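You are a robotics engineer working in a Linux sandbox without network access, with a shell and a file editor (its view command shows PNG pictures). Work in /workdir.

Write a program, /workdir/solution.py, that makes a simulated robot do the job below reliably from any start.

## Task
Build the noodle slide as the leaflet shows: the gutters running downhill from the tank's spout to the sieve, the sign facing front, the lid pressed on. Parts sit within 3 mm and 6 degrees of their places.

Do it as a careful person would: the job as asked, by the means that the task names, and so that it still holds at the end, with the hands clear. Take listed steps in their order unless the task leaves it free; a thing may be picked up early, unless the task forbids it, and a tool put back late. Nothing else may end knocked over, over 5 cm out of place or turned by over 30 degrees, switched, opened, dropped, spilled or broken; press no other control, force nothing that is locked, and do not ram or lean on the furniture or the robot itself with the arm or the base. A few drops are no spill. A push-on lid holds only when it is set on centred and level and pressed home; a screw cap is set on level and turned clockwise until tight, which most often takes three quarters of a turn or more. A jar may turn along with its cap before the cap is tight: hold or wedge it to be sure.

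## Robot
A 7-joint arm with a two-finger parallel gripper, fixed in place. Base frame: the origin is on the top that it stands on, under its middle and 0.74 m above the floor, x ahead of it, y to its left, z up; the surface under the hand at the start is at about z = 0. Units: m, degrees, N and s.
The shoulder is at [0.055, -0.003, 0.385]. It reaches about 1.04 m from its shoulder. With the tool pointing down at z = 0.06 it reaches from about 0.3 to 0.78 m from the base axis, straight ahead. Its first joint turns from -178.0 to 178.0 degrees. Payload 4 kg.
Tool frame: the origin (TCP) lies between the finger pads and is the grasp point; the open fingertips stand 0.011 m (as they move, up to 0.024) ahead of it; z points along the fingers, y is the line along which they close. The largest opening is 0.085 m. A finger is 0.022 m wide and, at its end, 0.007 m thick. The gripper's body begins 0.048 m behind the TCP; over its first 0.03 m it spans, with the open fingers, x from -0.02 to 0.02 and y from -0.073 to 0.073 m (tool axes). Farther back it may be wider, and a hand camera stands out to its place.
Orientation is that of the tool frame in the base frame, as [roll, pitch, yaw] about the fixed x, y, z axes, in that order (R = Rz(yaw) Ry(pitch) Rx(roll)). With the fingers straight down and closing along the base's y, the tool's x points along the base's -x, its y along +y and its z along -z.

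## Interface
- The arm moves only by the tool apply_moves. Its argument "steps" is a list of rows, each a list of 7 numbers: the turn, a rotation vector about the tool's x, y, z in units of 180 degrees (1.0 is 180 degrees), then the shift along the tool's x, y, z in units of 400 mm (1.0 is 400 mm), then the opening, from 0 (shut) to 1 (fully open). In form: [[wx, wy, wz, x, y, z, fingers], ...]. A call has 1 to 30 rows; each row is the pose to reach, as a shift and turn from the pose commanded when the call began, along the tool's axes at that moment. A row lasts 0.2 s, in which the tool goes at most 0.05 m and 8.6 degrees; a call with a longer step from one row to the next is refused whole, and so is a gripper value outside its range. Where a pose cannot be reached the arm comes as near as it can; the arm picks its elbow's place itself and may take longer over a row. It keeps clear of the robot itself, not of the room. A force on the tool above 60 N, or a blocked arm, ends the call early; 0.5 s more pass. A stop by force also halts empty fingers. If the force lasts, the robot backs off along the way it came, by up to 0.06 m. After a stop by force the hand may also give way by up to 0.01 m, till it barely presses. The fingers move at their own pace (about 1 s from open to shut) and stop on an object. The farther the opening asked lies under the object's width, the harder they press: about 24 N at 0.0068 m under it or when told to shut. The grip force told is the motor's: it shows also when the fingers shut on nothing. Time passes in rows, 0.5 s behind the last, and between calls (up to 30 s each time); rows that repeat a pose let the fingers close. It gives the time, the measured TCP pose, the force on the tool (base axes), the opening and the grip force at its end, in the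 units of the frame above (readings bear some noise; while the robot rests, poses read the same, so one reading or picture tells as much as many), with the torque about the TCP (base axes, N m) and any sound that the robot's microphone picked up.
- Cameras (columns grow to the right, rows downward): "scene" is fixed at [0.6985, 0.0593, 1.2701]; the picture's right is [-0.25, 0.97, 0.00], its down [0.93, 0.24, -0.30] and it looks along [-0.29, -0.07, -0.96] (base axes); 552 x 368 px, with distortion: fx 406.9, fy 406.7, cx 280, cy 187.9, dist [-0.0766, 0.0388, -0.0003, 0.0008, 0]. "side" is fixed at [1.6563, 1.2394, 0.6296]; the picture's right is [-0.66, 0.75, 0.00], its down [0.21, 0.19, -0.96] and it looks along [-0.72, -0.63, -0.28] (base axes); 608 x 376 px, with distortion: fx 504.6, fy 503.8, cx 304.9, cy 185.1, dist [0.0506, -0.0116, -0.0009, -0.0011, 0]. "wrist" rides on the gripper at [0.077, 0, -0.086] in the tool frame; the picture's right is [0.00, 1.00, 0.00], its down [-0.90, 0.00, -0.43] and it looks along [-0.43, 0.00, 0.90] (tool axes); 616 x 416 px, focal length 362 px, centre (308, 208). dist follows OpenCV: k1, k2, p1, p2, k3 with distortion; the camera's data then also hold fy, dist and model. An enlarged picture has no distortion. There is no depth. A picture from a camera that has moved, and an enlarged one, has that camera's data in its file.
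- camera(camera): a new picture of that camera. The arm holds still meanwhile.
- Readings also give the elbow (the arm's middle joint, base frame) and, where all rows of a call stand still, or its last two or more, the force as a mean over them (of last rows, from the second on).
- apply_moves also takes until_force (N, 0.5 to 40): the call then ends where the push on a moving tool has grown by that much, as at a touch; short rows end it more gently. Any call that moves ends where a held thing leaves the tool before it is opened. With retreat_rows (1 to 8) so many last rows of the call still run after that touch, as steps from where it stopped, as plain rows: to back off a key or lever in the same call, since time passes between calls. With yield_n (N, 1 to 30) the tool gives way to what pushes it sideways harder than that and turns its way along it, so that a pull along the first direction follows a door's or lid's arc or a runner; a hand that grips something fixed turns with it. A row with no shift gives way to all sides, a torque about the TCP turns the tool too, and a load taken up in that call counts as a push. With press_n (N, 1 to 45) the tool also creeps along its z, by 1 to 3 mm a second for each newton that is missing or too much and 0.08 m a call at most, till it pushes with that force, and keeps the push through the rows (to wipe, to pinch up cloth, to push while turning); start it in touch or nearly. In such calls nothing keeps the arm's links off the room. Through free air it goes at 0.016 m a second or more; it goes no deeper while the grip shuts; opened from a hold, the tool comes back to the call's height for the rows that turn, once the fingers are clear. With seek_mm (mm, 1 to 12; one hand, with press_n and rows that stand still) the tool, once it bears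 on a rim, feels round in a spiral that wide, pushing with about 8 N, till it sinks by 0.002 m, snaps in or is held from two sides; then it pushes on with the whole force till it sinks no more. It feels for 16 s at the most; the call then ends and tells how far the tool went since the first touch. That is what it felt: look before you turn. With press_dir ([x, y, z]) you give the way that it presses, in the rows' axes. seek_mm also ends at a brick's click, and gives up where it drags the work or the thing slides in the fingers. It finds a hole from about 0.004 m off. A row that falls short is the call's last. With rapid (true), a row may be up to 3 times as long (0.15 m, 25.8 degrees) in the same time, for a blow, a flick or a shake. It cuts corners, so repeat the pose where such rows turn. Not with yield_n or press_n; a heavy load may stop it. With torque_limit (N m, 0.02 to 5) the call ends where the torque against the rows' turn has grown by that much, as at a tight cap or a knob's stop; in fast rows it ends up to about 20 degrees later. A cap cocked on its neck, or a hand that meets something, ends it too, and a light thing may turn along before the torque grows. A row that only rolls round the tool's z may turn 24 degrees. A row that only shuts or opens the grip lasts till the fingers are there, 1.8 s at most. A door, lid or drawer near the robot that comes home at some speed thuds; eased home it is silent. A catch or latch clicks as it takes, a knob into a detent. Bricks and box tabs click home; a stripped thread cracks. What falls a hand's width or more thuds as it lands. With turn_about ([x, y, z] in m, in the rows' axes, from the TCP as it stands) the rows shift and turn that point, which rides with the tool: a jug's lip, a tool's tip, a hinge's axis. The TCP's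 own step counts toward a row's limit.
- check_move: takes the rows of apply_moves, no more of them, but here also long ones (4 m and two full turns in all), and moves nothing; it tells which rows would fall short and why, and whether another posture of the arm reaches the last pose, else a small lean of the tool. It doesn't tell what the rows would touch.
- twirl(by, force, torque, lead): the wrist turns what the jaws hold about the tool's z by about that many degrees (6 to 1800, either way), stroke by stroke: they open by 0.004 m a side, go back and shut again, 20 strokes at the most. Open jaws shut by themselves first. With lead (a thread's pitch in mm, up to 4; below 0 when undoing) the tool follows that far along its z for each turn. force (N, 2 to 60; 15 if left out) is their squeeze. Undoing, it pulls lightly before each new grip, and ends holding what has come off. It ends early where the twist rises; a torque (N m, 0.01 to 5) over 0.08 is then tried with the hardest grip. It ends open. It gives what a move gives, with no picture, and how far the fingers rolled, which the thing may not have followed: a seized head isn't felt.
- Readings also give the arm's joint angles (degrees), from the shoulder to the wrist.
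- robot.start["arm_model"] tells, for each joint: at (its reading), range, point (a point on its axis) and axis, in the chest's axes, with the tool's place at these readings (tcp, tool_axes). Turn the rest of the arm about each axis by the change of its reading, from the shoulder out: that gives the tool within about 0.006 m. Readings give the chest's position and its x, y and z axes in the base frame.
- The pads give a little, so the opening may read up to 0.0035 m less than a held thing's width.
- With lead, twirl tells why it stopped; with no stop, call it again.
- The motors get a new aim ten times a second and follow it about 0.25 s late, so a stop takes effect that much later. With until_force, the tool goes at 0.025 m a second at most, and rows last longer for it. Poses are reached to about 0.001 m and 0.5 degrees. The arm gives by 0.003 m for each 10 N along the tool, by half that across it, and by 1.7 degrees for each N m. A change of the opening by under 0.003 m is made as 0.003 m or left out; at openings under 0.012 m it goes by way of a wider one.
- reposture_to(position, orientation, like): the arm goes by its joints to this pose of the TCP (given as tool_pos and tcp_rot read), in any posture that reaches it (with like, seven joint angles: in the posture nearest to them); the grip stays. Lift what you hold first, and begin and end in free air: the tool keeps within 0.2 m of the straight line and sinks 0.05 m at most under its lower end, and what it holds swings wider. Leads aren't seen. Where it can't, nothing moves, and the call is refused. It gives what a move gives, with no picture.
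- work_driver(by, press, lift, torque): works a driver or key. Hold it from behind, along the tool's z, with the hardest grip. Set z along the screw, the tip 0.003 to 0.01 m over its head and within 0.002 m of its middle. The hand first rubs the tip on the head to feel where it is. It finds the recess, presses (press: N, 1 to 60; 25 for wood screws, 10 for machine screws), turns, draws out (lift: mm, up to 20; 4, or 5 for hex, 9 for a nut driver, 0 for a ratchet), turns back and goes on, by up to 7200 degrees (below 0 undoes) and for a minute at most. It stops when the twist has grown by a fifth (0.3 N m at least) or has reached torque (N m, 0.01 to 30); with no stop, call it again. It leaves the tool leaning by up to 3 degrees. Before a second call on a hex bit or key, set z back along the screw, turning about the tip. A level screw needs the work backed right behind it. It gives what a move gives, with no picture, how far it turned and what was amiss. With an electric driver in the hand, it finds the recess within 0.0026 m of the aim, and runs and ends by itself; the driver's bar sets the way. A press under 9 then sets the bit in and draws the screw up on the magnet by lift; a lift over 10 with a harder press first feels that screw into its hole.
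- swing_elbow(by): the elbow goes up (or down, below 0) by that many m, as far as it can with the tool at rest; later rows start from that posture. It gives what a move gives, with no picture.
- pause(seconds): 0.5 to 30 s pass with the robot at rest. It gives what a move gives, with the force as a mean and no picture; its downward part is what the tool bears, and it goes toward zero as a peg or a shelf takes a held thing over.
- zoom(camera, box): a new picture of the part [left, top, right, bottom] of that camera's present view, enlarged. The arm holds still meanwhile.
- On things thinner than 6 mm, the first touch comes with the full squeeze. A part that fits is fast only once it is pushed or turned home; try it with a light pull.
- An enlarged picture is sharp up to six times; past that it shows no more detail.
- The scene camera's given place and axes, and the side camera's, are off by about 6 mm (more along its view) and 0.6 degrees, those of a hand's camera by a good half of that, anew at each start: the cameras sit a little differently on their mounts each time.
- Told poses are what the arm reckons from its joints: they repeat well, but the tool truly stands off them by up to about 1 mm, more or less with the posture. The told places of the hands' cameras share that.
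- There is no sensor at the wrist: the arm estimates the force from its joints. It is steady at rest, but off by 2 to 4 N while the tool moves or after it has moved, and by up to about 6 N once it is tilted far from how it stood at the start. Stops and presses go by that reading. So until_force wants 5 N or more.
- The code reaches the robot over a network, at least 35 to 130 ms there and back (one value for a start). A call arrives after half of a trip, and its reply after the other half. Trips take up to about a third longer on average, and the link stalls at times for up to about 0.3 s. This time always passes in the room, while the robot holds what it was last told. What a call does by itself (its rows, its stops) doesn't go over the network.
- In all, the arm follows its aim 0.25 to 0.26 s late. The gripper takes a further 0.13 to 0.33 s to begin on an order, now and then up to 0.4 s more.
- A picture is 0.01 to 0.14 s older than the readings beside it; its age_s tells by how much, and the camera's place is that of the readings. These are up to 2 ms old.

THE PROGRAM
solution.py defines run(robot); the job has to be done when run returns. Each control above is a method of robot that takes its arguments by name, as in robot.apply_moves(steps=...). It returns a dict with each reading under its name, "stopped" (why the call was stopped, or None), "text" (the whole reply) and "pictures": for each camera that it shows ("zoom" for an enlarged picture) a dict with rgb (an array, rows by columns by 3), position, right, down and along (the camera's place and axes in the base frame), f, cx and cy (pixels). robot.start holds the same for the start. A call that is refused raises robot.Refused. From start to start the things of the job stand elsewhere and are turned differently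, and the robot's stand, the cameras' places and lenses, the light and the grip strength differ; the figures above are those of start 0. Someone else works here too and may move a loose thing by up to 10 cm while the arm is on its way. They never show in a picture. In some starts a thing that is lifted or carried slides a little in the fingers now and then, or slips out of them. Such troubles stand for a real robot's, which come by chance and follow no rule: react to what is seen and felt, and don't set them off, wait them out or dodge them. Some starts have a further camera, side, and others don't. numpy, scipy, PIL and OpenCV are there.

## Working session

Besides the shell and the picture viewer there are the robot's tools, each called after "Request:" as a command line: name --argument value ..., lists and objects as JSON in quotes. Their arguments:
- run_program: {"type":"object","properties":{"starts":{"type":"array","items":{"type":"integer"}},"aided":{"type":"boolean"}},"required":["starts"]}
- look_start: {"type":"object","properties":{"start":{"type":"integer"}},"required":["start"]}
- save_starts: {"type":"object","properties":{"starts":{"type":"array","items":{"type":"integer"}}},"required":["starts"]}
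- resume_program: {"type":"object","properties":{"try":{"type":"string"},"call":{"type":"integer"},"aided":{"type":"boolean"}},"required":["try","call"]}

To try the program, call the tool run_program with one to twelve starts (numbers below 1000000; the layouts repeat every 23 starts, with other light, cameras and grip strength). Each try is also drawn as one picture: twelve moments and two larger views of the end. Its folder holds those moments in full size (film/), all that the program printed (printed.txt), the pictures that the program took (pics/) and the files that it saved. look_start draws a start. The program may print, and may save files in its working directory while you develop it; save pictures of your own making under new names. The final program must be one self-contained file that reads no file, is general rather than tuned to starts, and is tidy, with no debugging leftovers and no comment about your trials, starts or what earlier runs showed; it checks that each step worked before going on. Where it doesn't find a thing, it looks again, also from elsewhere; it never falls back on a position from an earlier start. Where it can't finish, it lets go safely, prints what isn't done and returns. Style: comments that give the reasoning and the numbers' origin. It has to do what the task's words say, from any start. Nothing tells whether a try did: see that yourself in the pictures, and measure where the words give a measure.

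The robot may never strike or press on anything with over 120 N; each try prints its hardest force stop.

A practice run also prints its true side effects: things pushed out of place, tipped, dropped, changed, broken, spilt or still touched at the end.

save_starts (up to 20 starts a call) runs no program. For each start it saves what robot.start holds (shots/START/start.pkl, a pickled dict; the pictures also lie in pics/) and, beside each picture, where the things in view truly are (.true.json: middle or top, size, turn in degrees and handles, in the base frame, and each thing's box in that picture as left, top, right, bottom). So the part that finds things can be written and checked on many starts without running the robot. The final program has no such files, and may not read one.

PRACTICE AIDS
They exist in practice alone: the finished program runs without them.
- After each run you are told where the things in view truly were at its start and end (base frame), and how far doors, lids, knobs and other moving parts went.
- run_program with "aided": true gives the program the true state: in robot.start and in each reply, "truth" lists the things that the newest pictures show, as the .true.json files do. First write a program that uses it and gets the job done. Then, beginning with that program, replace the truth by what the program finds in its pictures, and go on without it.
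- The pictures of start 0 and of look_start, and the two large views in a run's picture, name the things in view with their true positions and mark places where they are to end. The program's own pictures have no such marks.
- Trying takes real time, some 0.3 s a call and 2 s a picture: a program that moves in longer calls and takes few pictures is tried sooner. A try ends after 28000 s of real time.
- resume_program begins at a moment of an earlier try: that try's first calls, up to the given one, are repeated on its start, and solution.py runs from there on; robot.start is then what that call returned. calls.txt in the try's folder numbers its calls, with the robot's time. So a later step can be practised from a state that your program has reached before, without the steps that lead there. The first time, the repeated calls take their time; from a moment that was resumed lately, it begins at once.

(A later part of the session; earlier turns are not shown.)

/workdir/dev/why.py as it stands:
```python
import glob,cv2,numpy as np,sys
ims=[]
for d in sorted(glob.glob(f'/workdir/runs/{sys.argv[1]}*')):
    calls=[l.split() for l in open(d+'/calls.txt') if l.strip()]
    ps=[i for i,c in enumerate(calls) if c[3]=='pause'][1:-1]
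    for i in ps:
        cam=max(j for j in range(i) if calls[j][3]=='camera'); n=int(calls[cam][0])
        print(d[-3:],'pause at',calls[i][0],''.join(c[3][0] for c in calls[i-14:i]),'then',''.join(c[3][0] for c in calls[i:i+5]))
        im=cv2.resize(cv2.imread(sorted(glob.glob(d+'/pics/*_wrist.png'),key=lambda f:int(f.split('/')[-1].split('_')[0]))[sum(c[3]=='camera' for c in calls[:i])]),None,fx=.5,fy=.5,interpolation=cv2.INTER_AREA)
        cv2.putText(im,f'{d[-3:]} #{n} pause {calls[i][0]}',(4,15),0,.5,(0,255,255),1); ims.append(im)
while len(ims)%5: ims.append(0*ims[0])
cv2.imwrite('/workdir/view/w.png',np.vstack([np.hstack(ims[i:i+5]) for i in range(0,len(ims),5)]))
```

View /workdir/view/w.png

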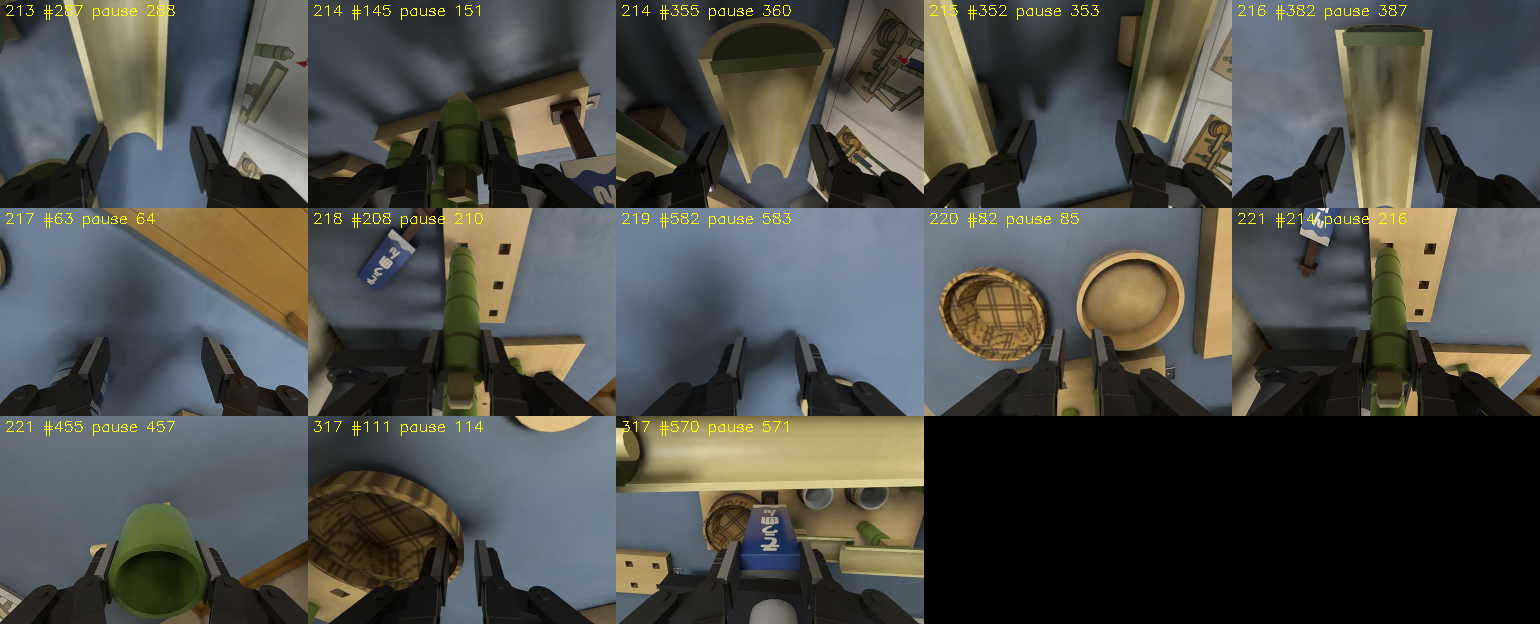

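```bash
cd /workdir && sed -e "s/cam=max(j for j in range(i) if calls\[j\]\[3\]=='camera')/cam=min(j for j in range(i,len(calls)) if calls[j][3]=='camera')/" -e "s/for c in calls\[:i\])\]/for c in calls[:i])+1]/" -e "s#view/w.png#view/w2.png#" -e "s/fx=.5,fy=.5/fx=.4,fy=.4/" dev/why.py > dev/why2.py && python dev/why2.py 028 > /dev/null; sed -n 565,600p runs/028_start317/calls.txt | awk '{printf "%s:%s ", $1, substr($4,1,3)}'; md5sum solution.py dev/final_candidate.py
```

```text
565:app 566:app 567:app 568:app 569:app 570:cam 571:pau 572:app 573:app 574:app 575:app 576:swi 577:app 578:cam 579:app 580:cam 581:app 582:app 583:app 584:app 585:cam 586:app 587:app 588:app 589:app 590:app 591:cam 592:app 593:app 594:cam 595:app 596:app 597:cam 598:app 599:app 600:cam f1dc9acbc14af57f8bc4f19474400a63  solution.py
f1dc9acbc14af57f8bc4f19474400a63  dev/final_candidate.py
```

View /workdir/view/w2.png

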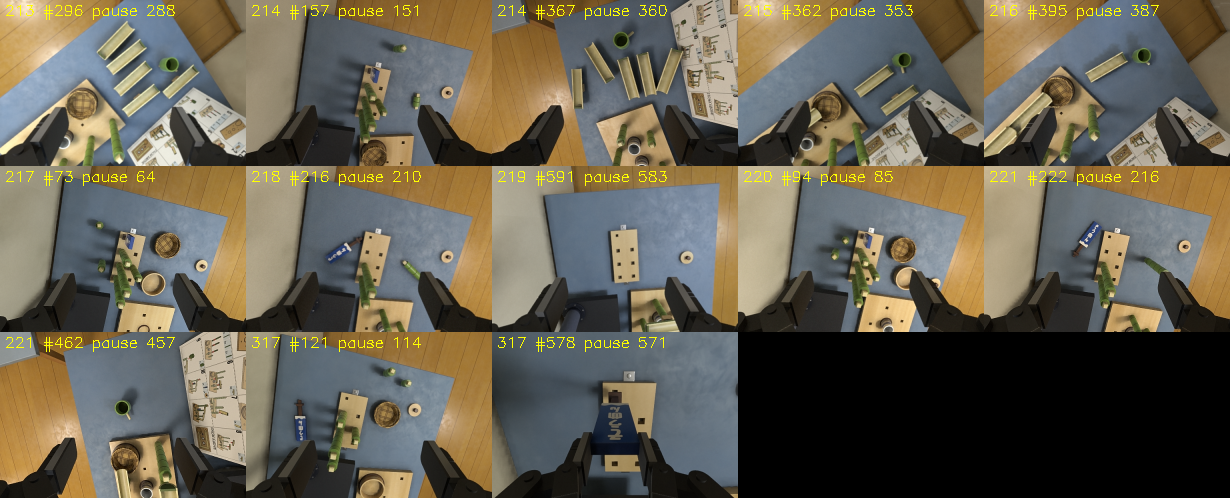

